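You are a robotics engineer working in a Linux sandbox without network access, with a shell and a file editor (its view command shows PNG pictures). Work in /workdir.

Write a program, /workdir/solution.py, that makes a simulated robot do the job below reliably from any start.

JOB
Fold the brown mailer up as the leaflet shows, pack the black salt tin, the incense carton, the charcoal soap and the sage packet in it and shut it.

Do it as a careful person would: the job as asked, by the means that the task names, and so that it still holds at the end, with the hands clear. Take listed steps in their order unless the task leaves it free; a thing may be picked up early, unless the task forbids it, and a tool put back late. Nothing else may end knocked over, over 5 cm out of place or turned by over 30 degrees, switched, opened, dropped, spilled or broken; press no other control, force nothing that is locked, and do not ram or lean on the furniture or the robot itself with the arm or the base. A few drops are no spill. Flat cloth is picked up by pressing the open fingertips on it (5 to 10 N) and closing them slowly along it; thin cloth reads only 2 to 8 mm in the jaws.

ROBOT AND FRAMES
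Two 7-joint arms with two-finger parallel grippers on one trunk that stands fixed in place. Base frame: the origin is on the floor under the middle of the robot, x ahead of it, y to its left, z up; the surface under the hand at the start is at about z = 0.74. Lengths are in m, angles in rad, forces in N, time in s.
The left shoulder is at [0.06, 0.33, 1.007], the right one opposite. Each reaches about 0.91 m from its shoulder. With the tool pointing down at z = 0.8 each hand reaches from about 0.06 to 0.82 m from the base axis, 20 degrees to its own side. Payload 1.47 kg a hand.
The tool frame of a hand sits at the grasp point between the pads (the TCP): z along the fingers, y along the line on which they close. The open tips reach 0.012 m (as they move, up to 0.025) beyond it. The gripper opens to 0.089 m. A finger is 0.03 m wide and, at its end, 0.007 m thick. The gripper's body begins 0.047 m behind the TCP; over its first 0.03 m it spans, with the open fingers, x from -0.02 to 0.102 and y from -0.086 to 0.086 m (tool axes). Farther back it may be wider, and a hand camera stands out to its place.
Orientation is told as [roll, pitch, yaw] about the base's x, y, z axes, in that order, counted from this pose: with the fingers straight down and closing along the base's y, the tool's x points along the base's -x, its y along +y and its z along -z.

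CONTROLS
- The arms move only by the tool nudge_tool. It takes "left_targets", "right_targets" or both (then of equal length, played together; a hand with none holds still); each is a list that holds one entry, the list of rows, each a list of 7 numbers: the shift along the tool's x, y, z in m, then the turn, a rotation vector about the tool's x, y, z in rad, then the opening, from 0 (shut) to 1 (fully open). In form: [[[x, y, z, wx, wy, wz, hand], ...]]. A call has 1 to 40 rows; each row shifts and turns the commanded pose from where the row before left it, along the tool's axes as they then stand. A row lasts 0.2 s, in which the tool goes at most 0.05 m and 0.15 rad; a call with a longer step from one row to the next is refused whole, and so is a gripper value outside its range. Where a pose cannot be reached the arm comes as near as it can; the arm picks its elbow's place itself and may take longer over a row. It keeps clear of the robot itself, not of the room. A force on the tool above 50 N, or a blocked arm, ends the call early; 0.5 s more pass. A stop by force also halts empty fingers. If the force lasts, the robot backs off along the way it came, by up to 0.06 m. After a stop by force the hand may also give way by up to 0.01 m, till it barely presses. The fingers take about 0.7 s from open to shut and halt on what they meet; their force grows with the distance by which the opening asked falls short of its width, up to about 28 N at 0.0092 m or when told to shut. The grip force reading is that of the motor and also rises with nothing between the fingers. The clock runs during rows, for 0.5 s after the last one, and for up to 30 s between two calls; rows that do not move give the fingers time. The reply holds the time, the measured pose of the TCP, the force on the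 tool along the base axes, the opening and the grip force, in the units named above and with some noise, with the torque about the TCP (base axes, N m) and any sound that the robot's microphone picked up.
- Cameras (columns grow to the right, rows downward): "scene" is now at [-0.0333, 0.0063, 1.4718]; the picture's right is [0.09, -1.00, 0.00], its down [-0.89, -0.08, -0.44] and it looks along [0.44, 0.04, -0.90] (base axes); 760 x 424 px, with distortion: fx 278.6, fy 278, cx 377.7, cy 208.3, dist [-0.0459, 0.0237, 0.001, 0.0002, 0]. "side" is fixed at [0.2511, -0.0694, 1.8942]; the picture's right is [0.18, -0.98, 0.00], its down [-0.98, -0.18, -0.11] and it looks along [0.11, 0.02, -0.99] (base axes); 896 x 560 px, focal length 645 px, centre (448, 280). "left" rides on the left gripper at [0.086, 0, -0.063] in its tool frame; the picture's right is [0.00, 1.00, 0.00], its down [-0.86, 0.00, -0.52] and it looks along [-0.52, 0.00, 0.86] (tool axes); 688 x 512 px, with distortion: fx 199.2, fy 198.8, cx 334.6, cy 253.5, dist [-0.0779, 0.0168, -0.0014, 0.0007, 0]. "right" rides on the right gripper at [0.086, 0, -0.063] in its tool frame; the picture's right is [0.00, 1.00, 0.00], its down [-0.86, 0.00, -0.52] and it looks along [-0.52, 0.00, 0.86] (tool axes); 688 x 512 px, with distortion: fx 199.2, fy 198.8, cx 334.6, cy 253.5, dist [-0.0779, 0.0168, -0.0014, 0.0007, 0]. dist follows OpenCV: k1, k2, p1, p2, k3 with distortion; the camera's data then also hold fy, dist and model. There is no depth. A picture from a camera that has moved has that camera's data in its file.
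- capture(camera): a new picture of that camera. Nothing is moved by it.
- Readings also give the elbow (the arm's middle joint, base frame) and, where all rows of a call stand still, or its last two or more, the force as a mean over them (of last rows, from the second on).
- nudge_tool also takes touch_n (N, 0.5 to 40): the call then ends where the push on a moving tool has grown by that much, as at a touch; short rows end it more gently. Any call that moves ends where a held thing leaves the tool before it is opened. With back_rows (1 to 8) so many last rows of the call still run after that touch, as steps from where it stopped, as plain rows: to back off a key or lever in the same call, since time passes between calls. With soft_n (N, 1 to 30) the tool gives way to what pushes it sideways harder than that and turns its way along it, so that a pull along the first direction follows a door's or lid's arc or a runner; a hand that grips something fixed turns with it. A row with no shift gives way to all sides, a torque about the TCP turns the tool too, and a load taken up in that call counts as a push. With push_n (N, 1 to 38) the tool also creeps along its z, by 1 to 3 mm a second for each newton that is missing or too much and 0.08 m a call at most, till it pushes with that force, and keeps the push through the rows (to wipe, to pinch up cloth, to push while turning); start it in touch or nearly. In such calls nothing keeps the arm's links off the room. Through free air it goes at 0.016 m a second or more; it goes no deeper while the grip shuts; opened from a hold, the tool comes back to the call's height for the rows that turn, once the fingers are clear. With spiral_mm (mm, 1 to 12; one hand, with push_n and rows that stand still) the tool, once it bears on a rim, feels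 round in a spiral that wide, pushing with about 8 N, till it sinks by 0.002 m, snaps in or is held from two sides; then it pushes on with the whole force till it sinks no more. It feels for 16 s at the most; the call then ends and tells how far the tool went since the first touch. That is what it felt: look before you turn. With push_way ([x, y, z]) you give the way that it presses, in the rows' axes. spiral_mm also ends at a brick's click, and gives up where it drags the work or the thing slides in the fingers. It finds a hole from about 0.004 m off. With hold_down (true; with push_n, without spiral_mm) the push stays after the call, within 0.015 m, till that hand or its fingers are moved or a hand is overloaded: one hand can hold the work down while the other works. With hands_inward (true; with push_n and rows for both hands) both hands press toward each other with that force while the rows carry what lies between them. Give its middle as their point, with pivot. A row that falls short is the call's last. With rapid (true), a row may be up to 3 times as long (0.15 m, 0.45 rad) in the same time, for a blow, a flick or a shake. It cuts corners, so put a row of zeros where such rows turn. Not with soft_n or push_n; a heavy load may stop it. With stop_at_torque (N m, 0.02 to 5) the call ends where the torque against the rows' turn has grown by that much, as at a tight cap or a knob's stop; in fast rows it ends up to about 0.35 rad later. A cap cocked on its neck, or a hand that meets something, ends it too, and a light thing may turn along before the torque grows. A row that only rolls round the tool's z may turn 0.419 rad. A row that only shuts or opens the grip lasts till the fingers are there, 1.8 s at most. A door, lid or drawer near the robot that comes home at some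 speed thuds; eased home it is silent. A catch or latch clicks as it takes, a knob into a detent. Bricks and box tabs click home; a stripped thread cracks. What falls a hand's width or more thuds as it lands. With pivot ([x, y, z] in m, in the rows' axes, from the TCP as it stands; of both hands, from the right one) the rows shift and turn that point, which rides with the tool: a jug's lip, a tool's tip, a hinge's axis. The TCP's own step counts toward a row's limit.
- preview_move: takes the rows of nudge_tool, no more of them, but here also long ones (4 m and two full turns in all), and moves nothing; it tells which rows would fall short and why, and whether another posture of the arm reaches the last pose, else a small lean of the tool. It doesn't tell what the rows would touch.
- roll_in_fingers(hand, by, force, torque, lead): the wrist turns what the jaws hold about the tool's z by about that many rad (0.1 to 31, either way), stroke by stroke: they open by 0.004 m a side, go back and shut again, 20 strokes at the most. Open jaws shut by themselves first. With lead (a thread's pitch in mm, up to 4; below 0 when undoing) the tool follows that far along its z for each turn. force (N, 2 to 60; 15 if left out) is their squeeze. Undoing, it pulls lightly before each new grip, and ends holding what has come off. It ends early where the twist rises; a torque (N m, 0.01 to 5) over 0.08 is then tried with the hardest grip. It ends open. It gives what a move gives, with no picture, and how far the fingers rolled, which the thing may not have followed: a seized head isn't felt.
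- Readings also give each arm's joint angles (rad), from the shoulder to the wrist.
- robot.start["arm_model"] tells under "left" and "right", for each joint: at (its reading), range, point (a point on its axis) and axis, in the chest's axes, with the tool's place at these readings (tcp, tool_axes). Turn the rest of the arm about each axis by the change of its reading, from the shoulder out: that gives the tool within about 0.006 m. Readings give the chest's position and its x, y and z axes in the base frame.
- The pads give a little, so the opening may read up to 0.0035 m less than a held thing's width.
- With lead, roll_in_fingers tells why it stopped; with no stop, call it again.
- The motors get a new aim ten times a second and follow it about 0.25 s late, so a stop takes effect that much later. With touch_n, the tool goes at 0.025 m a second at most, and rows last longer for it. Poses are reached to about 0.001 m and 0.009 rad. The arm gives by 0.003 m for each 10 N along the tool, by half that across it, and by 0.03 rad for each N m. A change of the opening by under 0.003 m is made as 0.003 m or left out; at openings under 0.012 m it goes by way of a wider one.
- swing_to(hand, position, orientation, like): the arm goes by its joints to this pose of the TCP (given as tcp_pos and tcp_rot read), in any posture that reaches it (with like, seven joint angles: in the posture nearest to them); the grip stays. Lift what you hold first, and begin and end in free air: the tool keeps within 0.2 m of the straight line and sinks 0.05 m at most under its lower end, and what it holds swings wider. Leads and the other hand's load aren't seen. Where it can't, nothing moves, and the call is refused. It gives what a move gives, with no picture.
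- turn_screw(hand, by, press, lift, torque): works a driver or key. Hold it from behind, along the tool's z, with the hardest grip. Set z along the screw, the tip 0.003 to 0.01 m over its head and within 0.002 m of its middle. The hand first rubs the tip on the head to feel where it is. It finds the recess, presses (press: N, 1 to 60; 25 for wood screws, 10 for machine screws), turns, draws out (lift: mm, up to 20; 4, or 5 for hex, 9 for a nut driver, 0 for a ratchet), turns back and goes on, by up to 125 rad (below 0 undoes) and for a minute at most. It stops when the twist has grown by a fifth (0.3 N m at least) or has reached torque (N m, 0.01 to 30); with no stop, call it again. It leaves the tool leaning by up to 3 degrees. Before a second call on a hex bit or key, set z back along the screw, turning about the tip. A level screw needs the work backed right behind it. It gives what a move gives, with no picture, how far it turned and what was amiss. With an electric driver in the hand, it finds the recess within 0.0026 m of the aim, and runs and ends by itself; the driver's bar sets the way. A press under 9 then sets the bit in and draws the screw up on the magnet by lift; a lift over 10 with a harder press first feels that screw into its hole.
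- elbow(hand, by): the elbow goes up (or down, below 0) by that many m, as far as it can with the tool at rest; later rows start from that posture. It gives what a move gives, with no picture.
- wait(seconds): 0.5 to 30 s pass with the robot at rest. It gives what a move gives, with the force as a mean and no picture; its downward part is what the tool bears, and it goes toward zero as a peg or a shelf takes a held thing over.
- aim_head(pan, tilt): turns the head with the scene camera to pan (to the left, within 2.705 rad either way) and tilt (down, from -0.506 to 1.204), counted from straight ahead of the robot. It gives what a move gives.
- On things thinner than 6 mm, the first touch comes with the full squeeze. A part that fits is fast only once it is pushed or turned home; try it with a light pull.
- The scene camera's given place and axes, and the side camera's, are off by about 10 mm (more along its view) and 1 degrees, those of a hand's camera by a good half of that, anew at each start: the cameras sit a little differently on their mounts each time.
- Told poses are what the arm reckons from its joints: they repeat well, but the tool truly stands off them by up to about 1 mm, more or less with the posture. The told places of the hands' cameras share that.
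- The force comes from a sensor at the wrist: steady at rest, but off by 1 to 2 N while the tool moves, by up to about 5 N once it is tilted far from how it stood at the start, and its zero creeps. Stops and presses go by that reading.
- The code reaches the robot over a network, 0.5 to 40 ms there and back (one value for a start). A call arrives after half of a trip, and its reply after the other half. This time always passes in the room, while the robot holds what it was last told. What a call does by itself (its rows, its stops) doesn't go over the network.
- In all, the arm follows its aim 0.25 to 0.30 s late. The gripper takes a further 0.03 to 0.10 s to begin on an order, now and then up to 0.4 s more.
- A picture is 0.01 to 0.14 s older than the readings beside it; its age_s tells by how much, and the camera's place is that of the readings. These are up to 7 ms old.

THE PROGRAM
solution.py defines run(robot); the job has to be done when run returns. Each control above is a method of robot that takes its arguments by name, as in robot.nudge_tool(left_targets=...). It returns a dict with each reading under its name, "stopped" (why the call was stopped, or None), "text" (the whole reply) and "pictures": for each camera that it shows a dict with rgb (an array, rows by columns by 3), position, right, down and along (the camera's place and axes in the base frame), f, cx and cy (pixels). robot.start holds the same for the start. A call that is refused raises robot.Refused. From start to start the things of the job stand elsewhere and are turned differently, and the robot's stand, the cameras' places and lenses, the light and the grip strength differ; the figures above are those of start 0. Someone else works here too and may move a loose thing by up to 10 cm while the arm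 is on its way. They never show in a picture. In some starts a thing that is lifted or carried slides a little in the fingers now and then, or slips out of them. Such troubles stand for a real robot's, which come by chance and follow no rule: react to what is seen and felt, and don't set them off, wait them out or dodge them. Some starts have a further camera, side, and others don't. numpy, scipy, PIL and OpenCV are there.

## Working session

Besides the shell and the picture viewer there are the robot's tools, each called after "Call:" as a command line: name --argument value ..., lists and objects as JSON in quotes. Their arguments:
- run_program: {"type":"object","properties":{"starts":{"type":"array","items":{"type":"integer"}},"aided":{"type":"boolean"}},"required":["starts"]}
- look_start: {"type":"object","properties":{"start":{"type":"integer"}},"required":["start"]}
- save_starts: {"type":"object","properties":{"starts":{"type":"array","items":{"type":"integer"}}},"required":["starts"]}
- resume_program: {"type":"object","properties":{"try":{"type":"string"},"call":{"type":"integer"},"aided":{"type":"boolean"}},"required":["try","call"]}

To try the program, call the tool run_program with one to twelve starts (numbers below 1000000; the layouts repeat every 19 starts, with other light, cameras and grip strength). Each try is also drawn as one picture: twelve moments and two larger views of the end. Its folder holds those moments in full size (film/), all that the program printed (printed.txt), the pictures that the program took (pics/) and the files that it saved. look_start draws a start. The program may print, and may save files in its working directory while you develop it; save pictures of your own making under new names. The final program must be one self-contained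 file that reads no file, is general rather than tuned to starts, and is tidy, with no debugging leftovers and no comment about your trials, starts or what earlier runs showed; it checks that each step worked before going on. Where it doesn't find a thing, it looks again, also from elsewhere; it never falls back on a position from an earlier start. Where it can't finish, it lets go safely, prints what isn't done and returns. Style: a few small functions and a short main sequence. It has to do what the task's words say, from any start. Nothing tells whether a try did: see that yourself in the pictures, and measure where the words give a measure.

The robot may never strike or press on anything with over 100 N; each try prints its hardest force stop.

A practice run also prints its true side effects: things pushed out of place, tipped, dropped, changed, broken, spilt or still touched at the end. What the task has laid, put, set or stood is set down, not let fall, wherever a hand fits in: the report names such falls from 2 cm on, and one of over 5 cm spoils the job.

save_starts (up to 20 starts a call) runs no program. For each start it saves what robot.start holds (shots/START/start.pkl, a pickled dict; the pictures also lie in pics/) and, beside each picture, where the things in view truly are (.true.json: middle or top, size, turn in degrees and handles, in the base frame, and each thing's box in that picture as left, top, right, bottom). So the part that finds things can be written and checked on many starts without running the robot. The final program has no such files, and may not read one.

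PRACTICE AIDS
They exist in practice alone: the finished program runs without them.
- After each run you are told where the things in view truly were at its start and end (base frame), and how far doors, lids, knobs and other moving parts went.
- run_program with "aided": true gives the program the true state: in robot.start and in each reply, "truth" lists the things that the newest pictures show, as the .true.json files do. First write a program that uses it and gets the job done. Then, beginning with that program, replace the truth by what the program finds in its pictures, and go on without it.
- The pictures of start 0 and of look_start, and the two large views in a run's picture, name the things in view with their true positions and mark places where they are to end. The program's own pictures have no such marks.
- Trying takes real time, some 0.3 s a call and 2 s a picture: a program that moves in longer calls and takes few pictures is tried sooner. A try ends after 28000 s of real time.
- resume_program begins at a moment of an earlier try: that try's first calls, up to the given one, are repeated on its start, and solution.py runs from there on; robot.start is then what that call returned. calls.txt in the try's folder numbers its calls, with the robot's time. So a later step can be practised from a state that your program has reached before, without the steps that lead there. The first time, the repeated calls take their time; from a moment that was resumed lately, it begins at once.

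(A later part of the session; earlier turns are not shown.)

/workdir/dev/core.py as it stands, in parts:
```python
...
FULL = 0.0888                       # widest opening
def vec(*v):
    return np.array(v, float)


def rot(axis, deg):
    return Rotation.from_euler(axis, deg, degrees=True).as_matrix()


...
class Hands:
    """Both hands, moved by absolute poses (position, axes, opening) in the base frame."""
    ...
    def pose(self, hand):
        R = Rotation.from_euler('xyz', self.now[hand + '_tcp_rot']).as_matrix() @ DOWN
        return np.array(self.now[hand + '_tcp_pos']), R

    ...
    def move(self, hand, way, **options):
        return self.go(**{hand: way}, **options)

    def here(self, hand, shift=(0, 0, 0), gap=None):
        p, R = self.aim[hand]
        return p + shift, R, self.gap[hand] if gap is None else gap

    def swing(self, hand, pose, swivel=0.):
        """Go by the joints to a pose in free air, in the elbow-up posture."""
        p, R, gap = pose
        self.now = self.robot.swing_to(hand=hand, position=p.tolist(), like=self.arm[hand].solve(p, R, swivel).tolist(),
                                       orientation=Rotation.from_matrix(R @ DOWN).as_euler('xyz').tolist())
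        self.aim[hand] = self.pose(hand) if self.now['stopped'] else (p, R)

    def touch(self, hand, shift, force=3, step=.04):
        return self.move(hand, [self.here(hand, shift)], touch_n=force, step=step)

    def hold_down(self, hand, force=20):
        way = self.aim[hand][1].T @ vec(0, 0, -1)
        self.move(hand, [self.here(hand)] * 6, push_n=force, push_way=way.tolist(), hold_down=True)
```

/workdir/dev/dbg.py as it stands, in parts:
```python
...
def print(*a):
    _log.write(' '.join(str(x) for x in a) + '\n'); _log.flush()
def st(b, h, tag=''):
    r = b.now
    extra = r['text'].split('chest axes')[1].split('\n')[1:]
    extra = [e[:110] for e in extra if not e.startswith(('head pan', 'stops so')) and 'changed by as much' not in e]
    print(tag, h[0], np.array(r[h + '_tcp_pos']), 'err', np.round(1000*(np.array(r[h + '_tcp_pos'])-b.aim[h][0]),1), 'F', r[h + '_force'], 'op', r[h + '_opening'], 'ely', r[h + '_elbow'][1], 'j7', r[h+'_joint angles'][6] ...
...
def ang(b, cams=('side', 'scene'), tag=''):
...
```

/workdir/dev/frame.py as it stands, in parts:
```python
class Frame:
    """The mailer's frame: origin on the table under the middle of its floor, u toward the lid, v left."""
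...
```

```bash
cd /workdir; cat dev/frame.py dev/dbg.py dev/e5.py dev/vis.py dev/mk.sh dev/last.sh; cat shots/0/pics/*scene.true.json | head -c 6000
```

```text
class Frame:
    """The mailer's frame: origin on the table under the middle of its floor, u toward the lid, v left."""

    def __init__(self, origin, yaw):
        self.origin, self.yaw, self.R = np.array(origin, float), yaw, rot('z', yaw)

    def point(self, u, v, z):
        return self.origin + self.R @ vec(u, v, z)

    def pose(self, at, yaw=0, lean=(0, 0), gap=0., finger=0):
        """The pose that puts a fingertip (-1, 1, or 0 for between them) at a point; the wrist leans toward u, v."""
        R = self.R @ turned(np.radians([-lean[1], lean[0], 0])) @ rot('z', yaw) @ DOWN
        return self.point(*at) - R @ vec(0, finger * gap / 2, reach(gap)), R, gap

    def tip(self, pose, gap, finger=0):
        return self.R.T @ (pose[0] + pose[1] @ vec(0, finger * gap / 2, reach(gap)) - self.origin)

import json, time
np.set_printoptions(suppress=True, precision=4, linewidth=200)
_log = open('log.txt', 'w')
def print(*a):
    _log.write(' '.join(str(x) for x in a) + '\n'); _log.flush()
def st(b, h, tag=''):
    r = b.now
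    extra = r['text'].split('chest axes')[1].split('\n')[1:]
    extra = [e[:110] for e in extra if not e.startswith(('head pan', 'stops so')) and 'changed by as much' not in e]
    print(tag, h[0], np.array(r[h + '_tcp_pos']), 'err', np.round(1000*(np.array(r[h + '_tcp_pos'])-b.aim[h][0]),1), 'F', r[h + '_force'], 'op', r[h + '_opening'], 'ely', r[h + '_elbow'][1], 'j7', r[h+'_joint angles'][6], *extra)
TH = {}
def ang(b, cams=('side', 'scene'), tag=''):
    th = {}
    for c in cams:
        r = b.robot.capture(camera=c)
        for t in r.get('truth') or []: th[t['name']] = t
    TH.update(th)
    short = lambda n: ''.join(w[0] for w in n.replace('brown mailer ', '').split())
    m = th.get('brown mailer', {})
    print(tag, 'M', m.get('centre'), m.get('yaw'), m.get('tilt'), ' '.join('%s=%g' % (short(n), t['now']) for n, t in sorted(th.items()) if abs(t.get('now', 0)) > .25))
    return th
def run(robot):
    b = Hands(robot); M = Frame((.389, -.002, .74), 0)
    ALL = ('right', 'side', 'left')
    b.swing('left', M.pose((0, .2, .2), -90, (0, 10), FULL)); st(b, 'left'); print(b.now['left_joint angles'], b.now['time'])
    b.swing('right', M.pose((-.05, -.15, .2), 90, (0, 0), FULL)); st(b, 'right'); print(b.now['right_joint angles'], b.now['time'])
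    b.move('left', [M.pose((0, .08, .015), -90, (0, 12), FULL)]); st(b, 'left')
    b.hold_down('left'); st(b, 'left')
    # yaw 90: tool y = -u, so finger +1 is the one nearer the robot
    F = lambda u, z, lean=-3, v=-.03: M.pose((u, v, z), 90, (lean, 0), FULL, 1)
    b.move('right', [F(-.125, .05), F(-.125, .01)]); st(b, 'right')
    b.touch('right', (0, 0, -.02)); z0 = M.tip(b.aim['right'], FULL, 1)[2]; print('z0', z0)
    arc = lambda t, r, off=0: F(-.0563 - r*np.cos(np.radians(t)) - off*np.sin(np.radians(t)), z0 + r*np.sin(np.radians(t)) - off*np.cos(np.radians(t)))
    b.move('right', [arc(0, .0632-.003)]*2, step=.005); st(b, 'right')
    for t in (10, 20, 30, 38):
        b.move('right', [arc(t-5, .0602), arc(t, .0602)], step=.005); st(b, 'right'); ang(b, ('right',), t)
    b.move('right', [arc(30, .0602), arc(20, .0602), arc(20, .07)], step=.005); ang(b, ('right',), 'free')
    b.move('left', [M.pose((0, .08, .03), -90, (0, 12), FULL), M.pose((0, .19, .03), -90, (0, 5), FULL), M.pose((0, .19, .012), -90, (0, 5), FULL)])
    b.hold_down('left'); st(b, 'left')
    for t in (45, 60, 90, 120, 135, 150, 170):
        # the pad's plane touches the wall's top edge
        way = [F(-.128, .003)] + [F(-.0563 - .064*np.cos(np.radians(a)), max(.003, .064*np.sin(np.radians(a)) - .012)) for a in range(15, min(t, 90)+1, 15)]
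        way += [F(-.0563 - .05*np.cos(np.radians(a)) - .0015*np.sin(np.radians(a)), .0015 + .05*np.sin(np.radians(a)) - .0015*np.cos(np.radians(a))) for a in range(95, t+1, 5)]
        b.move('right', way + [way[-1]]*5, step=.012); st(b, 'right'); ang(b, ('right',), t)
        b.move('right', way[::-1], step=.012); ang(b, ('right', 'side'), 'free')
    robot.wait(seconds=25); ang(b, ('right', 'side'), 'later')
import numpy as np, cv2, json
def load(path):
    c=json.load(open(path+'.json')); c['rgb']=cv2.imread(path+'.png')[:,:,::-1].copy(); return c
def project(c,P):
    P=np.asarray(P,float)-np.array(c['position'])
    x,y,z=P@np.array(c['right']),P@np.array(c['down']),P@np.array(c['along'])
    x,y=x/z,y/z
    k1,k2,p1,p2,k3=c.get('dist',[0]*5)
    r2=x*x+y*y; k=1+k1*r2+k2*r2**2+k3*r2**3
    xd=x*k+2*p1*x*y+p2*(r2+2*x*x); yd=y*k+p1*(r2+2*y*y)+2*p2*x*y
    return np.stack([c['f']*xd+c['cx'],c.get('fy',c['f'])*yd+c['cy']],-1)
def ortho(c,ctr,yaw,xr,yr,res,z=0.743):
    xs=np.arange(xr[1],xr[0],-res); ys=np.arange(yr[1],yr[0],-res)
    X,Y=np.meshgrid(xs,ys,indexing='ij'); a=np.radians(yaw)
    P=np.stack([ctr[0]+X*np.cos(a)-Y*np.sin(a),ctr[1]+X*np.sin(a)+Y*np.cos(a),np.full_like(X,z)],-1)
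    uv=project(c,P).astype(np.float32)
    return cv2.remap(c['rgb'],uv[...,0],uv[...,1],cv2.INTER_CUBIC)
#!/bin/bash
cd /workdir/dev; cat "$@" > /workdir/solution.py; python3 -m py_compile /workdir/solution.py && echo ok
#!/bin/bash
d=$(ls -d /workdir/runs/* | tail -${1:-1} | head -1); echo $d; cat $d/log.txt | cut -c1-230
{"time_s": 0.0, "things": [{"name": "brown mailer", "centre": [0.389, -0.002, 0.741], "size": [0.186, 0.113, 0.003], "yaw": -90.0, "tilt": 0, "foot_top_z": [0.74, 0.743], "box": [359, 177, 425, 216]}, {"name": "black salt tin", "centre": [0.355, 0.302, 0.749], "size": [0.049, 0.049, 0.019], "yaw": -117.0, "tilt": 0, "foot_top_z": [0.74, 0.759], "box": [279, 187, 297, 205]}, {"name": "brown mailer inside", "top": [0.393, -0.002, 0.743], "size": [0.142, 0.086], "yaw": -90.0}, {"name": "incense carton", "centre": [0.323, 0.426, 0.749], "size": [0.066, 0.036, 0.019], "yaw": -26.0, "tilt": 0, "foot_top_z": [0.74, 0.759], "box": [231, 191, 258, 216]}, {"name": "charcoal soap", "centre": [0.357, -0.302, 0.749], "size": [0.06, 0.038, 0.019], "yaw": -95.0, "tilt": 0, "foot_top_z": [0.74, 0.759], "box": [485, 204, 509, 221]}, {"name": "sage packet", "centre": [0.313, -0.397, 0.749], "size": [0.072, 0.03, 0.019], "yaw": 138.0, "tilt": 0, "foot_top_z": [0.74, 0.759], "box": [520, 217, 546, 242]}, {"name": "leaflet", "centre": [0.595, -0.393, 0.873], "size": [0.42, 0.193, 0.265], "yaw": -77.0, "tilt": 0, "foot_top_z": [0.74, 1.005], "box": [446, 60, 632, 183]}, {"name": "brown mailer right lid wing", "centre": [0.563, -0.107, 0.741], "handles": [[0.575, -0.13, 0.741]], "moves": "turns", "axis": [-1.0, 0.0, 0.0], "pivot": [0.561, -0.084, 0.741], "now": 0.0, "shut_open": [90.0, 0.0], "box": [421, 140, 439, 165]}, {"name": "brown mailer right back ear", "centre": [0.475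, -0.117, 0.741], "handles": [[0.471, -0.136, 0.741]], "moves": "turns", "axis": [-1.0, 0.0, 0.0], "pivot": [0.477, -0.092, 0.741], "now": 0.0, "shut_open": [90.0, 0.0], "box": [424, 166, 441, 182]}, {"name": "brown mailer right inner wall", "centre": [0.389, -0.196, 0.741], "handles": [[0.389, -0.219, 0.741]], "moves": "turns", "axis": [-1.0, 0.0, 0.0], "pivot": [0.389, -0.165, 0.741], "now": 0.0, "shut_open": [90.0, 0.0], "box": [448, 185, 471, 218]}, {"name": "brown mailer right wall top", "centre": [0.389, -0.162, 0.741], "moves": "turns", "axis": [-1.0, 0.0, 0.0], "pivot": [0.389, -0.158, 0.741], "now": 0.0, "shut_open": [90.0, 0.0], "box": [446, 184, 449, 218]}, {"name": "brown mailer left inner wall", "centre": [0.389, 0.192, 0.741], "handles": [[0.389, 0.216, 0.741]], "moves": "turns", "axis": [1.0, 0.0, 0.0], "pivot": [0.389, 0.161, 0.741], "now": 0.0, "shut_open": [90.0, 0.0], "box": [314, 176, 341, 208]}, {"name": "brown mailer left wall top", "centre": [0.389, 0.158, 0.741], "moves": "turns", "axis": [1.0, 0.0, 0.0], "pivot": [0.389, 0.155, 0.741], "now": 0.0, "shut_open": [90.0, 0.0], "box": [336, 176, 342, 208]}, {"name": "brown mailer left outer wall", "centre": [0.389, 0.123, 0.741], "moves": "turns", "axis": [1.0, 0.0, 0.0], "pivot": [0.389, 0.092, 0.741], "now": -0.0, "shut_open": [90.0, 0.0], "box": [337, 176, 363, 211]}, {"name": "brown mailer right outer wall", "centre": [0.389, -0.127, 0.741], "moves": "turns", "axis": [-1.0, 0.0, 0.0], "pivot": [0.389, -0.095, 0.741], "now": -0.0, "shut_open": [90.0, 0.0], "box": [425, 182, 447, 218]}, {"name": "brown mailer left back ear", "centre": [0.475, 0.113, 0.741], "handles": [[0.471, 0.133, 0.741]], "moves": "turns", "axis": [1.0, 0.0, 0.0], "pivot": [0.477, 0.088, 0.741], "now": 0.0, "shut_open": [90.0, 0.0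], "box": [348, 161, 367, 176]}]}
```

View /workdir/start0/pics/000_side.png

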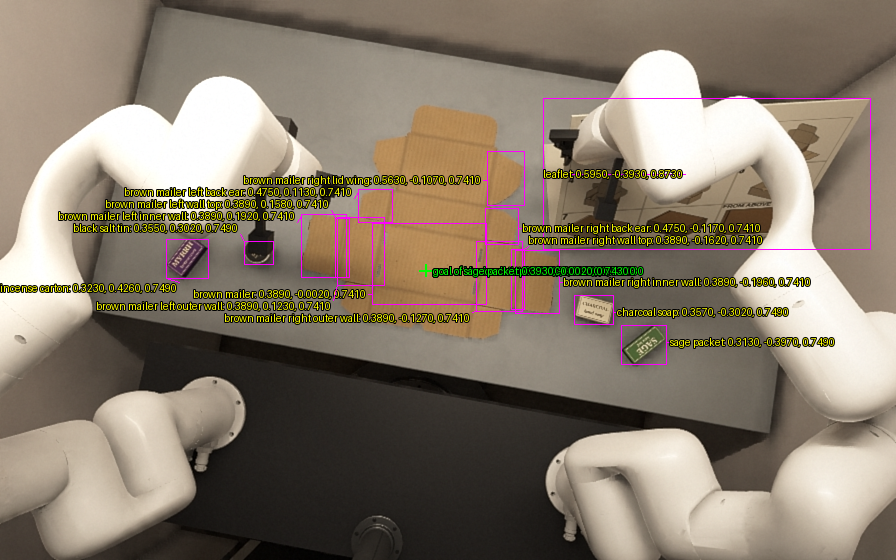

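```bash
cd /workdir; ls tmp pics runs; ls runs/015_start0 runs/015_start0/film
```

```text
pics:

runs:
002_start0
003_start0
004_start0
005_start0
006_start0
007_start0
008_start0
009_start0
010_start0
011_start0
012_start0
013_start0
014_start17
015_start0

tmp:
a.jpg
a.png
l.png
side0.jpg
side1.jpg
runs/015_start0:
calls.txt
film
film.png
log.txt
pics
printed.txt
solution.py

runs/015_start0/film:
00_0s.png
01_6s.png
02_17s.png
03_22s.png
04_35s.png
05_41s.png
06_53s.png
07_63s.png
08_79s.png
09_87s.png
10_118s.png
11_118s.png
```

View /workdir/tmp/l.png

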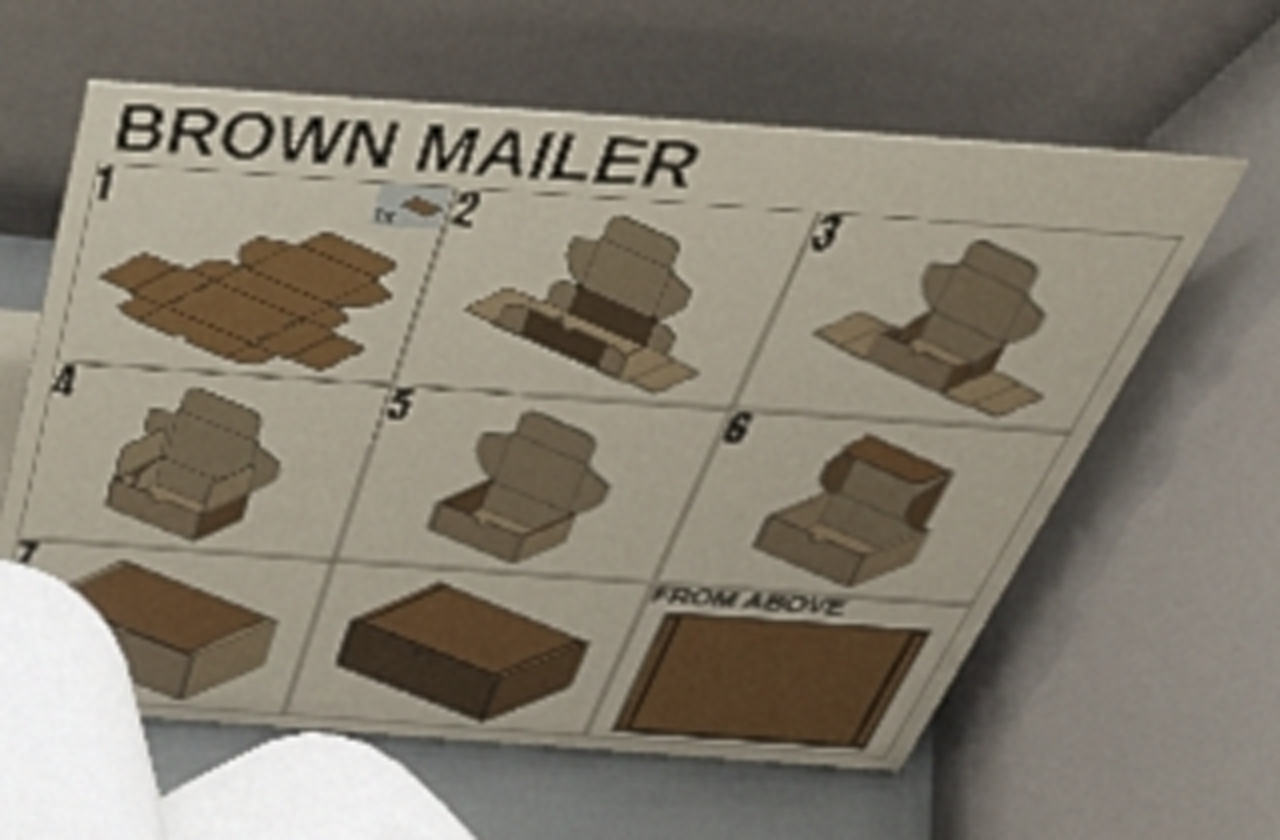

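View /workdir/runs/015_start0/film.png

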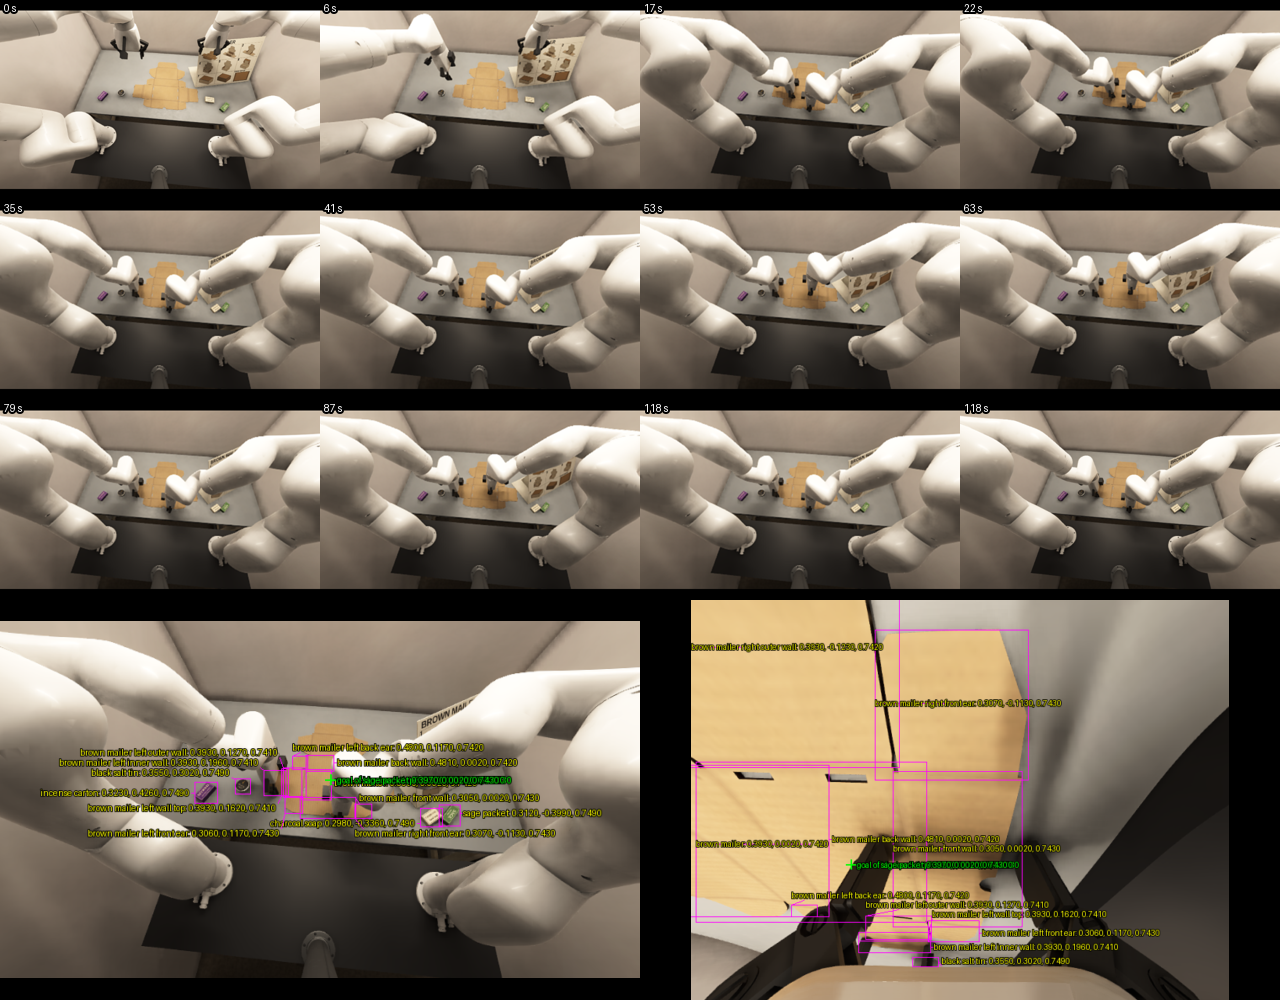

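```bash
cd /workdir; cat >> dev/frame.py <<'EOF'


class Crease:
    """A level crease of the mailer, worked by the outer finger of a hand that closes across it."""

    def __init__(self, frame, at, out, yaw):
        self.frame, self.at, self.out, self.yaw = frame, vec(*at), vec(*out), yaw
        self.finger = np.sign(rot('z', yaw)[:2, 1] @ self.out)

    def place(self, d, z, lean=3, gap=FULL):
        return self.frame.pose((*(self.at + self.out * d), z), self.yaw, self.out * lean, gap, self.finger)

    def arc(self, r, deg, lean=3, gap=FULL, z=0.):
        return self.place(r * np.cos(np.radians(deg)), z + r * np.sin(np.radians(deg)), lean, gap)

    def tip(self, pose, gap=FULL):
        p = self.frame.tip(pose, gap, self.finger)
        return (p[:2] - self.at) @ self.out, p[2]
EOF
cat >> dev/dbg.py <<'EOF'
def true_frame(b):
    th = ang(b, ('side', 'scene'), 'frame')
    m = th['brown mailer']
    return Frame((m['centre'][0], m['centre'][1], .74), m['yaw'] + 90)
EOF
cat > dev/e6.py <<'EOF'
def pry(b, hand, c, length, top):
    b.move(hand, [c.place(length + .008, .05), c.place(length + .008, .008)])
    b.touch(hand, (0, 0, -.02)); z = c.tip(b.aim[hand])[1]
    b.move(hand, [c.place(length + .008, z + .0003)])
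    b.touch(hand, c.frame.R @ np.r_[-.016 * c.out, 0]); r = c.tip(b.aim[hand])[0]; print('z', z, 'r', r, length); st(b, hand)
    r -= .003
    b.move(hand, [c.arc(r, 0, z=z)] * 2); st(b, hand)
    way = [c.arc(r, t, z=z) for t in np.linspace(0, top, 10)]
    b.move(hand, way, step=.008); st(b, hand); ang(b, (hand, 'scene'), 'top')
    b.move(hand, [c.arc(r + .002, t, z=z) for t in np.linspace(top, top / 3, 6)] + [c.arc(r + .012, top / 3, z=z)], step=.01); ang(b, (hand, 'scene'), 'free')
    b.move(hand, [b.here(hand, (0, 0, .06))])
    return r + .003

def run(robot):
    b = Hands(robot); M = Frame((.389, -.002, .74), 0)
    b.swing('left', M.pose((0, .2, .2), -90, (0, 10), FULL))
    b.swing('right', M.pose((-.05, -.15, .2), 90, (0, 0), FULL))
    b.move('left', [M.pose((0, .04, .012), -90, (0, 6), FULL)])
    b.hold_down('left', 25); st(b, 'left')
    front = Crease(M, (-.0563, -.07), (-1, 0), 90)
    pry(b, 'right', front, .0632, 30)
    back = Crease(M, (.0563, -.03), (1, 0), 90)
    b.move('right', [front.place(.06, .08), M.pose((.2, -.07, .08), 90, (0, 0), FULL)])
    r = pry(b, 'right', back, .229, 22)
    b.move('left', [M.pose((0, .04, .04), -90, (0, 6), FULL), M.pose((0, .19, .04), -90, (0, 6), FULL), M.pose((0, .19, .012), -90, (0, 6), FULL)])
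    b.hold_down('left', 25); st(b, 'left')
    M = true_frame(b)
    back = Crease(M, (.0563, 0), (1, 0), 90)
    b.move('right', [back.place(r + .01, .05, 25), back.place(r + .01, .004, 25)]); st(b, 'right')
    R = lambda t: np.interp(t, (0, 5, 40, 70, 180), (r - .008, r - .008, r - .014, r - .025, r - .03))
    L = lambda t: np.interp(t, (0, 70, 110, 180), (25, 25, 0, 0))
    A = lambda t: back.arc(R(t), t, L(t), z=.004)
    b.move('right', [A(0)], step=.005); st(b, 'right'); ang(b, ('right', 'scene'), 'start')
    last = 0
    for t in (20, 45, 70, 90, 120, 140, 150, 160):
        b.move('right', [A(a) for a in range(last, t + 1, 5)], step=.02); st(b, 'right'); ang(b, ('right', 'scene', 'side'), t); last = t
        if t >= 120:
            last = t - 80
            b.move('right', [A(a) for a in range(t, last - 1, -5)], step=.02); ang(b, ('right', 'scene', 'side'), 'free')
EOF
dev/mk.sh core.py dbg.py frame.py e6.py
```

```text
ok
```

Call:
run_program --starts '[0]' --aided true

```text
start 0: the program ran to its end; ended at 90 s after 85 calls; force stops 0; side effects: order box left inner is still touched; picture: runs/016_start0/film.png
truly, at the start (base frame, m): brown mailer middle [0.389, -0.002, 0.741], turned -90.0 degrees; black salt tin middle [0.355, 0.302, 0.749], turned -117.0 degrees; brown mailer inside top [0.393, -0.002, 0.743], turned -90.0 degrees; incense carton middle [0.323, 0.426, 0.749], turned -26.0 degrees; charcoal soap middle [0.357, -0.302, 0.749], turned -95.0 degrees; sage packet middle [0.313, -0.397, 0.749], turned 138.0 degrees; leaflet middle [0.595, -0.393, 0.873], turned -77.0 degrees; brown mailer right lid wing middle [0.563, -0.107, 0.741], turned to 0.0 degrees (shut 90.0, open 0.0); brown mailer right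 back ear middle [0.475, -0.117, 0.741], turned to 0.0 degrees (shut 90.0, open 0.0); brown mailer right inner wall middle [0.389, -0.196, 0.741], turned to 0.0 degrees (shut 90.0, open 0.0); brown mailer right wall top middle [0.389, -0.162, 0.741], turned to 0.0 degrees (shut 90.0, open 0.0); brown mailer left inner wall middle [0.389, 0.192, 0.741], turned to 0.0 degrees (shut 90.0, open 0.0); brown mailer left wall top middle [0.389, 0.158, 0.741], turned to 0.0 degrees (shut 90.0, open 0.0); brown mailer left outer wall middle [0.389, 0.123, 0.741], turned to -0.0 degrees (shut 90.0, open 0.0); brown mailer right outer wall middle [0.389, -0.127, 0.741], turned to -0.0 degrees (shut 90.0, open 0.0); brown mailer left back ear middle [0.475, 0.113, 0.741], turned to 0.0 degrees (shut 90.0, open 0.0)
truly, at the end (base frame, m): brown mailer middle [0.387, 0.001, 0.742], turned -92.0 degrees; black salt tin middle [0.355, 0.302, 0.749], turned -117.0 degrees; brown mailer inside top [0.391, 0.001, 0.743], turned -92.0 degrees; incense carton middle [0.323, 0.426, 0.749], turned -26.0 degrees; charcoal soap middle [0.298, -0.336, 0.749], turned -53.0 degrees; sage packet middle [0.312, -0.399, 0.749], turned 141.0 degrees; brown mailer left inner wall middle [0.393, 0.195, 0.741], turned to 0.1 degrees (shut 90.0, open 0.0); brown mailer left wall top middle [0.392, 0.161, 0.741], turned to -0.1 degrees (shut 90.0, open 0.0); brown mailer left outer wall middle [0.391, 0.126, 0.742], turned to -0.0 degrees (shut 90.0, open 0.0); brown mailer left front ear middle [0.304, 0.119, 0.742], turned to 0.0 degrees (shut 90.0, open 0.0); brown mailer left back ear middle [0.477, 0.114, 0.742], turned to 0.0 degrees (shut 90.0, open 0.0); brown mailer left lid wing middle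 [0.565, 0.101, 0.742], turned to -0.0 degrees (shut 90.0, open 0.0); brown mailer front wall middle [0.3, 0.004, 0.742], turned to 0.2 degrees (shut 90.0, open 0.0); brown mailer back wall middle [0.476, -0.001, 0.742], turned to 0.4 degrees (shut 90.0, open 0.0); brown mailer lid middle [0.562, -0.004, 0.742], turned to -0.7 degrees (shut 90.0, open 0.0); brown mailer right outer wall middle [0.384, -0.124, 0.742], turned to 0.0 degrees (shut 90.0, open 0.0)
truly, parts that move: brown mailer right lid wing turns from 90 (shut) to 0 (open) degrees: 0 at the start, -0.1 to 0 on the way, -0.1 at the end; brown mailer right back ear turns from 90 (shut) to 0 (open) degrees: 0 at the start, 0 to 0 on the way, -0 at the end; brown mailer right inner wall turns from 90 (shut) to 0 (open) degrees: 0 at the start, 0 to 0 on the way, -0 at the end; brown mailer right wall top turns from 90 (shut) to 0 (open) degrees: 0 at the start, 0 to 0 on the way, -0 at the end; brown mailer left inner wall turns from 90 (shut) to 0 (open) degrees: 0 at the start, 0 to 0.1 on the way, 0.1 at the end; brown mailer left wall top turns from 90 (shut) to 0 (open) degrees: 0 at the start, -0.1 to 0 on the way, -0.1 at the end; brown mailer left outer wall turns from 90 (shut) to 0 (open) degrees: -0 at the start, -0 to -0 on the way, -0 at the end; brown mailer right outer wall turns from 90 (shut) to 0 (open) degrees: -0 at the start, -0 to -0 on the way, 0 at the end
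```

```bash
cd /workdir; dev/last.sh
```

```text
/workdir/runs/016_start0
 l [0.3892 0.0389 0.7556] err [0. 0. 0.] F [-7.4, 6.9, 25.4] op 0.0892 ely 0.2579 j7 2.215
z 0.0006309052730160136 r 0.06731058543206282 0.0632
 r [ 0.3091 -0.0726  0.755 ] err [0. 0. 0.] F [0.1, 0.0, 0.0] op 0.0888 ely -0.2749 j7 2.529
 r [ 0.3102 -0.0719  0.7551] err [-1.9  0.1  0.1] F [-3.3, 0.2, 1.0] op 0.0888 ely -0.2749 j7 2.519
 r [ 0.32   -0.0714  0.7877] err [-0.7  0.6  0.5] F [0.2, -0.4, -0.3] op 0.0888 ely -0.292 j7 2.442
top M [0.388, 0.002, 0.741] -91.0 0 
free M [0.388, 0.002, 0.741] -91.0 0 
z 0.0008184124315095964 r 0.2274817152718518 0.229
 r [ 0.6291 -0.0318  0.7551] err [0. 0. 0.] F [-0.5, -0.8, 1.3] op 0.0888 ely -0.216 j7 2.047
 r [ 0.6287 -0.0318  0.7561] err [2.6 0.2 0.9] F [4.0, 0.8, -0.1] op 0.0888 ely -0.2159 j7 2.046
 r [ 0.6097 -0.033   0.8391] err [-0.  -1.  -0.2] F [0.2, 0.0, -0.4] op 0.0888 ely -0.227 j7 2.056
top M [0.387, 0.001, 0.741] -92.0 0 bw=0.8 l=-1.3 tf=0.6
free M [0.387, 0.001, 0.741] -92.0 0 bw=0.8 l=-1.3 tf=0.6
 l [0.3887 0.1901 0.7555] err [0. 0. 0.] F [-8.7, 1.5, 25.4] op 0.0892 ely 0.3031 j7 1.717
frame M [0.387, 0.001, 0.742] -92.0 0 bw=0.8 l=-1.2 tf=0.6
 r [ 0.6407 -0.0195  0.8308] err [ -4.8 -11.5  57.1] F [-0.1, 0.5, -0.2] op 0.0888 ely -0.204 j7 2.051
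 r [ 0.6226 -0.0189  0.8274] err [ -4.9 -11.5  53.7] F [0.2, 0.4, -0.2] op 0.0888 ely -0.213 j7 2.051
start M [0.387, 0.001, 0.742] -92.0 0 bw=0.7 l=-1.2 tf=0.6
 r [ 0.5958 -0.0188  0.8988] err [-16.1 -11.9  50.9] F [-0.1, 0.1, -0.1] op 0.0888 ely -0.221 j7 2.077
20 M [0.387, 0.001, 0.742] -92.0 0 bw=0.7 l=-1.2 tf=0.6
 r [ 0.5305 -0.0181  0.9636] err [-27.2 -13.1  40.2] F [0.1, 0.0, -0.1] op 0.0888 ely -0.24 j7 2.122
45 M [0.387, 0.001, 0.742] -92.0 0 bw=0.7 l=-1.2
 r [ 0.4446 -0.0163  0.9909] err [-32.8 -14.1  26.9] F [-0.5, 0.3, -0.2] op 0.0888 ely -0.265 j7 2.187
70 M [0.387, 0.001, 0.742] -92.0 0 bw=0.7 l=-1.1
 r [ 0.3707 -0.0146  0.9823] err [-31.9 -15.1  15.3] F [0.3, -0.2, -0.4] op 0.0888 ely -0.3039 j7 2.332
90 M [0.387, 0.001, 0.742] -92.0 0 bw=0.7 l=-1.1
 r [ 0.2741 -0.0124  0.9281] err [-24.7 -16.5  -1.4] F [-0.1, -0.2, -0.5] op 0.0888 ely -0.3441 j7 2.618
120 M [0.387, 0.001, 0.742] -92.0 0 bw=0.7
free M [0.387, 0.001, 0.742] -92.0 0 bw=0.6 l=-1
 r [ 0.229  -0.0112  0.875 ] err [-17.3 -17.1  -9.2] F [-0.1, 0.0, -0.3] op 0.0888 ely -0.3381 j7 2.735
140 M [0.387, 0.001, 0.742] -92.0 0 bw=0.6
free M [0.387, 0.001, 0.742] -92.0 0 bw=0.6 l=-0.9
 r [ 0.2147 -0.0111  0.8432] err [-12.1 -17.7 -12.3] F [0.1, 0.1, -0.3] op 0.0888 ely -0.3252 j7 2.815
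150 M [0.387, 0.001, 0.742] -92.0 0 bw=0.5
free M [0.387, 0.001, 0.742] -92.0 0 bw=0.5 l=-0.8
 r [ 0.2053 -0.0102  0.8101] err [ -7.3 -17.3 -13.9] F [0.3, 0.1, -0.4] op 0.0888 ely -0.3057 j7 2.943
160 M [0.387, 0.001, 0.742] -92.0 0 bw=0.5
free M [0.387, 0.001, 0.742] -92.0 0 bw=0.4 l=-0.7
```

```bash
cd /workdir; cat > dev/e7.py <<'EOF'
def run(robot):
    b = Hands(robot); M = Frame((.389, -.002, .74), 0)
    A = lambda t: ang(b, ('left',), t)
    b.swing('left', M.pose((0, .2, .2), -90, (0, 0), FULL)); A('swung')
    b.move('left', [M.pose((0, .04, .03), -90, (0, 0), FULL), M.pose((0, .04, .012), -90, (0, 0), FULL)]); st(b, 'left'); A('above')
    b.touch('left', (0, 0, -.02)); st(b, 'left'); A('touch'); print(b.now['text'])
    for k in range(4):
        b.move('left', [b.here('left', (0, 0, -.002))] + [b.here('left', (0, 0, -.002))] * 3); st(b, 'left', 'press'); A(k)
    b.now = robot.wait(seconds=5); st(b, 'left', 'wait')
    for d in ((.01, 0, 0), (.01, 0, 0), (-.02, 0, 0), (0, -.02, 0), (0, .02, 0)):
        b.move('left', [b.here('left', d)] * 4, step=.004); st(b, 'left', d); A('')
    p, R, g = b.here('left')
    b.move('left', [(p, rot('z', 20) @ R, g)] * 4); st(b, 'left', 'turn'); A(''); print(b.now['left_ft_torque'])
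    b.move('left', [(p, R, g)] * 4); st(b, 'left', 'turn'); A(''); print(b.now['left_ft_torque'])
    b.move('left', [b.here('left', (0, 0, .02))]); st(b, 'left', 'up'); A('')
    b.move('left', [b.here('left', (0, 0, .0))]*3); st(b, 'left', 'up')
    for f in (12, 25):
        b.touch('left', (0, 0, -.03)); st(b, 'left'); A('touch')
        b.hold_down('left', f); st(b, 'left'); A('hold'); print(b.now['text'].split('chest axes')[1])
        b.now = robot.wait(seconds=5); st(b, 'left', 'wait'); A('')
        b.move('left', [b.here('left', (0, 0, .02))]); st(b, 'left', 'up'); A('')
    b.move('left', [b.here('left', (0.5, 0, .1))]); st(b, 'left', 'far'); print(b.now['stopped'], b.now['text'].split('chest axes')[1])
EOF
dev/mk.sh core.py dbg.py frame.py e7.py
```

```text
ok
```

Call:
run_program --starts '[0]' --aided true

```text
start 0: the program ran to its end; ended at 59 s after 49 calls; force stops 1, the hardest at 115 N; side effects: none; picture: runs/017_start0/film.png
truly, at the start (base frame, m): brown mailer middle [0.389, -0.002, 0.741], turned -90.0 degrees; black salt tin middle [0.355, 0.302, 0.749], turned -117.0 degrees; brown mailer inside top [0.393, -0.002, 0.743], turned -90.0 degrees; incense carton middle [0.323, 0.426, 0.749], turned -26.0 degrees; charcoal soap middle [0.357, -0.302, 0.749], turned -95.0 degrees; sage packet middle [0.313, -0.397, 0.749], turned 138.0 degrees; leaflet middle [0.595, -0.393, 0.873], turned -77.0 degrees; brown mailer right lid wing middle [0.563, -0.107, 0.741], turned to 0.0 degrees (shut 90.0, open 0.0); brown mailer right back ear middle [0.475, -0.117, 0.741], turned to 0.0 degrees (shut 90.0, open 0.0); brown mailer right inner wall middle [0.389, -0.196, 0.741], turned to 0.0 degrees (shut 90.0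, open 0.0); brown mailer right wall top middle [0.389, -0.162, 0.741], turned to 0.0 degrees (shut 90.0, open 0.0); brown mailer left inner wall middle [0.389, 0.192, 0.741], turned to 0.0 degrees (shut 90.0, open 0.0); brown mailer left wall top middle [0.389, 0.158, 0.741], turned to 0.0 degrees (shut 90.0, open 0.0); brown mailer left outer wall middle [0.389, 0.123, 0.741], turned to -0.0 degrees (shut 90.0, open 0.0); brown mailer right outer wall middle [0.389, -0.127, 0.741], turned to -0.0 degrees (shut 90.0, open 0.0); brown mailer left back ear middle [0.475, 0.113, 0.741], turned to 0.0 degrees (shut 90.0, open 0.0)
truly, at the end (base frame, m): brown mailer middle [0.393, -0.006, 0.742], turned -90.0 degrees; black salt tin middle [0.355, 0.302, 0.749], turned -117.0 degrees; brown mailer inside top [0.397, -0.006, 0.743], turned -90.0 degrees; incense carton middle [0.323, 0.426, 0.749], turned -26.0 degrees; charcoal soap middle [0.357, -0.302, 0.749], turned -95.0 degrees; sage packet middle [0.313, -0.397, 0.749], turned 138.0 degrees; brown mailer tuck flap middle [0.65, -0.006, 0.741], turned to 0.0 degrees (shut 90.0, open 0.0); brown mailer lid middle [0.567, -0.006, 0.741], turned to -0.0 degrees (shut 90.0, open 0.0); brown mailer left lid wing middle [0.567, 0.099, 0.742], turned to 0.0 degrees (shut 90.0, open 0.0); brown mailer right lid wing middle [0.567, -0.111, 0.742], turned to 0.0 degrees (shut 90.0, open 0.0); leaflet middle [0.595, -0.393, 0.873], turned -77.0 degrees; brown mailer back wall middle [0.481, -0.006, 0.742], turned to -0.0 degrees (shut 90.0, open 0.0); brown mailer left back ear middle [0.479, 0.109, 0.742], turned to 0.0 degrees (shut 90.0, open 0.0); brown mailer right back ear middle [0.479, -0.121, 0.742], turned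 to 0.0 degrees (shut 90.0, open 0.0); brown mailer right inner wall middle [0.392, -0.2, 0.742], turned to -0.0 degrees (shut 90.0, open 0.0); brown mailer right wall top middle [0.392, -0.166, 0.742], turned to -0.0 degrees (shut 90.0, open 0.0)
truly, parts that move: brown mailer right lid wing turns from 90 (shut) to 0 (open) degrees: 0 at the start, 0 to 0 on the way, 0 at the end; brown mailer right back ear turns from 90 (shut) to 0 (open) degrees: 0 at the start, 0 to 0 on the way, 0 at the end; brown mailer right inner wall turns from 90 (shut) to 0 (open) degrees: 0 at the start, 0 to 0 on the way, -0 at the end; brown mailer right wall top turns from 90 (shut) to 0 (open) degrees: 0 at the start, 0 to 0 on the way, -0 at the end; brown mailer left inner wall turns from 90 (shut) to 0 (open) degrees: 0 at the start, 0 to 0 on the way, -0 at the end; brown mailer left wall top turns from 90 (shut) to 0 (open) degrees: 0 at the start, 0 to 0 on the way, -0 at the end; brown mailer left outer wall turns from 90 (shut) to 0 (open) degrees: -0 at the start, -0 to -0 on the way, 0 at the end; brown mailer right outer wall turns from 90 (shut) to 0 (open) degrees: -0 at the start, -0 to 0.1 on the way, 0 at the end
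```

```bash
cd /workdir; d=$(ls -d runs/* | tail -1); cut -c1-400 $d/log.txt
```

```text
swung M [0.389, -0.002, 0.741] -90.0 0 
 l [0.3888 0.0377 0.7641] err [-0.2 -0.3 -0. ] F [-0.4, 0.1, 0.1] op 0.0888 ely 0.2531 j7 2.367
above M [0.389, -0.002, 0.741] -90.0 0 
 l [0.3889 0.0377 0.7551] err [0. 0. 0.] F [-0.2, 0.2, 0.8] op 0.0888 ely 0.249 j7 2.374
touch M [0.389, -0.002, 0.741] -90.0 0 
time: 9.2
left_tcp_pos: [0.3889, 0.0377, 0.7551]
left_tcp_rot: [0.0, -0.002, -1.569]
left_force: [-0.2, 0.2, 0.8]
left_ft_torque: [0.02, 0.04, 0.01]
left_opening: 0.0888
left_gripper_force: 0.1
left_joint angles: [0.559, 0.309, 0.159, 2.36, -0.103, 0.478, 2.374]
left_elbow: [0.173, 0.249, 1.27]
right_tcp_pos: [0.5529, -0.2322, 0.9782]
right_tcp_rot: [0.0, 0.0, 0.0]
right_force: [0.2, -0.1, 0.1]
right_ft_torque: [0.02, 0.03, 0.0]
right_opening: 0.0888
right_gripper_force: 0.0
right_joint angles: [-1.063, 0.595, 1.536, 1.852, -0.616, 1.319, -2.503]
right_elbow: [0.186, -0.4491, 1.2488]
left joints allow a turn about the tool's z of: [6.109, -1.571]
chest position: [-0.0001, -0.0, 1.007]
chest axes: [[1.0, 0.0, 0.0], [0.0, 1.0, 0.0], [0.0, 0.0, 1.0]]
head pan, tilt: [0.093, 1.112]
stopped in row 1 (left hand): the force on the tool changed by as much as was asked; the commanded pose now lies on the row's line, as far along as the tool got
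press l [0.389  0.0377 0.755 ] err [0.1 0.  1.9] F [-1.1, 1.4, 4.8] op 0.0888 ely 0.249 j7 2.372
0 M [0.389, -0.002, 0.741] -90.0 0 
press l [0.3892 0.0376 0.7548] err [ 0.3 -0.1  3.7] F [-2.7, 2.9, 9.5] op 0.0892 ely 0.2489 j7 2.372
1 M [0.389, -0.002, 0.741] -90.0 0 
press l [0.3895 0.0375 0.7545] err [ 0.6 -0.2  5.4] F [-3.6, 3.7, 14.0] op 0.0892 ely 0.2489 j7 2.37
2 M [0.389, -0.002, 0.741] -90.0 0 
press l [0.3895 0.0375 0.7544] err [ 0.6 -0.2  7.3] F [-5.5, 4.1, 18.2] op 0.0892 ely 0.2489 j7 2.368
3 M [0.389, -0.002, 0.741] -90.0 0 
wait l [0.3896 0.0375 0.7544] err [ 0.7 -0.2  7.3] F [-5.1, 3.8, 18.2] op 0.0892 ely 0.2489 j7 2.368
(0.01, 0, 0) l [0.3972 0.0351 0.7539] err [-1.7 -2.6  6.8] F [-6.6, 1.4, 17.6] op 0.0896 ely 0.2481 j7 2.344
 M [0.395, -0.004, 0.741] -90.0 0 
(0.01, 0, 0) l [0.4077 0.0347 0.7537] err [-1.2 -3.   6.6] F [-5.4, 0.0, 15.5] op 0.09 ely 0.2459 j7 2.328
 M [0.404, -0.004, 0.741] -90.0 0 
(-0.02, 0, 0) l [0.3939 0.0359 0.7537] err [ 5.  -1.8  6.6] F [3.7, 0.3, 10.2] op 0.09 ely 0.247 j7 2.386
 M [0.396, -0.004, 0.741] -90.0 0 
(0, -0.02, 0) l [0.3916 0.0187 0.7525] err [2.7 1.  5.4] F [0.8, 4.6, 11.4] op 0.0912 ely 0.2401 j7 2.416
 M [0.393, -0.019, 0.741] -90.0 0 
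(0, 0.02, 0) l [0.3908 0.0335 0.7521] err [ 1.9 -4.2  5. ] F [-0.1, -3.2, 9.0] op 0.0912 ely 0.2459 j7 2.374
 M [0.392, -0.007, 0.741] -90.0 0 
turn l [0.3913 0.0362 0.7511] err [ 2.4 -1.5  4. ] F [1.4, -0.3, 8.1] op 0.0912 ely 0.2409 j7 2.686
 M [0.392, -0.007, 0.741] -90.0 0 
[0.04, -0.11, -0.2]
turn l [0.3904 0.0361 0.7517] err [0. 0. 0.] F [0.2, 0.0, 3.2] op 0.0904 ely 0.2461 j7 2.377 stopped in row 4 (left hand): the held thing left the tool; the commanded pose is now the measured one
 M [0.392, -0.005, 0.741] -90.0 0 
[0.11, 0.04, 0.01]
up l [0.3895 0.0365 0.7703] err [-0.9  0.4 -1.4] F [0.0, 0.1, -0.1] op 0.0888 ely 0.2541 j7 2.363
 M [0.392, -0.005, 0.741] -90.0 0 
up l [0.3897 0.0362 0.7705] err [-0.7  0.1 -1.2] F [0.0, 0.1, -0.1] op 0.0888 ely 0.2541 j7 2.363
 l [0.39   0.0362 0.7549] err [0. 0. 0.] F [0.7, 0.1, 1.0] op 0.0888 ely 0.2471 j7 2.37
touch M [0.392, -0.005, 0.741] -90.0 0 
 l [0.3901 0.0362 0.7545] err [0. 0. 0.] F [-2.4, 2.9, 9.9] op 0.0892 ely 0.2471 j7 2.368
hold M [0.392, -0.005, 0.741] -90.0 0 
: [[1.0, 0.0, 0.0002], [0.0, 1.0, 0.0], [-0.0002, 0.0, 1.0]]
head pan, tilt: [0.093, 1.112]
wait l [0.3901 0.0362 0.7545] err [0. 0. 0.] F [-2.7, 3.4, 12.1] op 0.0892 ely 0.2471 j7 2.368
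 M [0.392, -0.005, 0.741] -90.0 0 
up l [0.3898 0.0365 0.7694] err [-0.3  0.3 -5.1] F [0.1, -0.1, 0.1] op 0.0888 ely 0.254 j7 2.361
 M [0.392, -0.005, 0.742] -90.0 0 
 l [0.39   0.0362 0.7549] err [0. 0. 0.] F [-0.1, 0.5, 1.6] op 0.0888 ely 0.2469 j7 2.368
touch M [0.392, -0.005, 0.741] -90.0 0 
 l [0.3908 0.0357 0.7543] err [0. 0. 0.] F [-7.0, 7.4, 25.5] op 0.0892 ely 0.2459 j7 2.365
hold M [0.392, -0.006, 0.741] -90.0 0 
: [[1.0, 0.0, 0.0005], [0.0, 1.0, -0.0001], [-0.0005, 0.0001, 1.0]]
head pan, tilt: [0.093, 1.112]
wait l [0.3909 0.0356 0.7543] err [ 0.1 -0.1  0. ] F [-6.8, 7.1, 25.4] op 0.0892 ely 0.2459 j7 2.365
 M [0.393, -0.006, 0.741] -90.0 0 
up l [0.3902 0.0361 0.763 ] err [ -0.6   0.4 -11.3] F [-0.2, -0.2, 0.4] op 0.0888 ely 0.25 j7 2.36
 M [0.393, -0.006, 0.742] -90.0 0 
far l [0.7151 0.0341 0.8272] err [0. 0. 0.] F [-5.8, 0.1, 1.8] op 0.0884 ely 0.215 j7 2.039 stopped in row 10 (left hand): the force on the tool passed its limit at 115 N (the readings are from after th
stopped in row 10 (left hand): the force on the tool passed its limit at 115 N (the readings are from after the stop); the commanded pose is now the measured one : [[1.0, -0.0001, 0.0002], [0.0001, 1.0, 0.0], [-0.0002, 0.0, 1.0]]
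head pan, tilt: [0.093, 1.112]
stops so far: 1, the hardest at 115 N
stopped in row 10 (left hand): the force on the tool passed its limit at 115 N (the readings are from after the stop); the commanded pose is now the measured one
```

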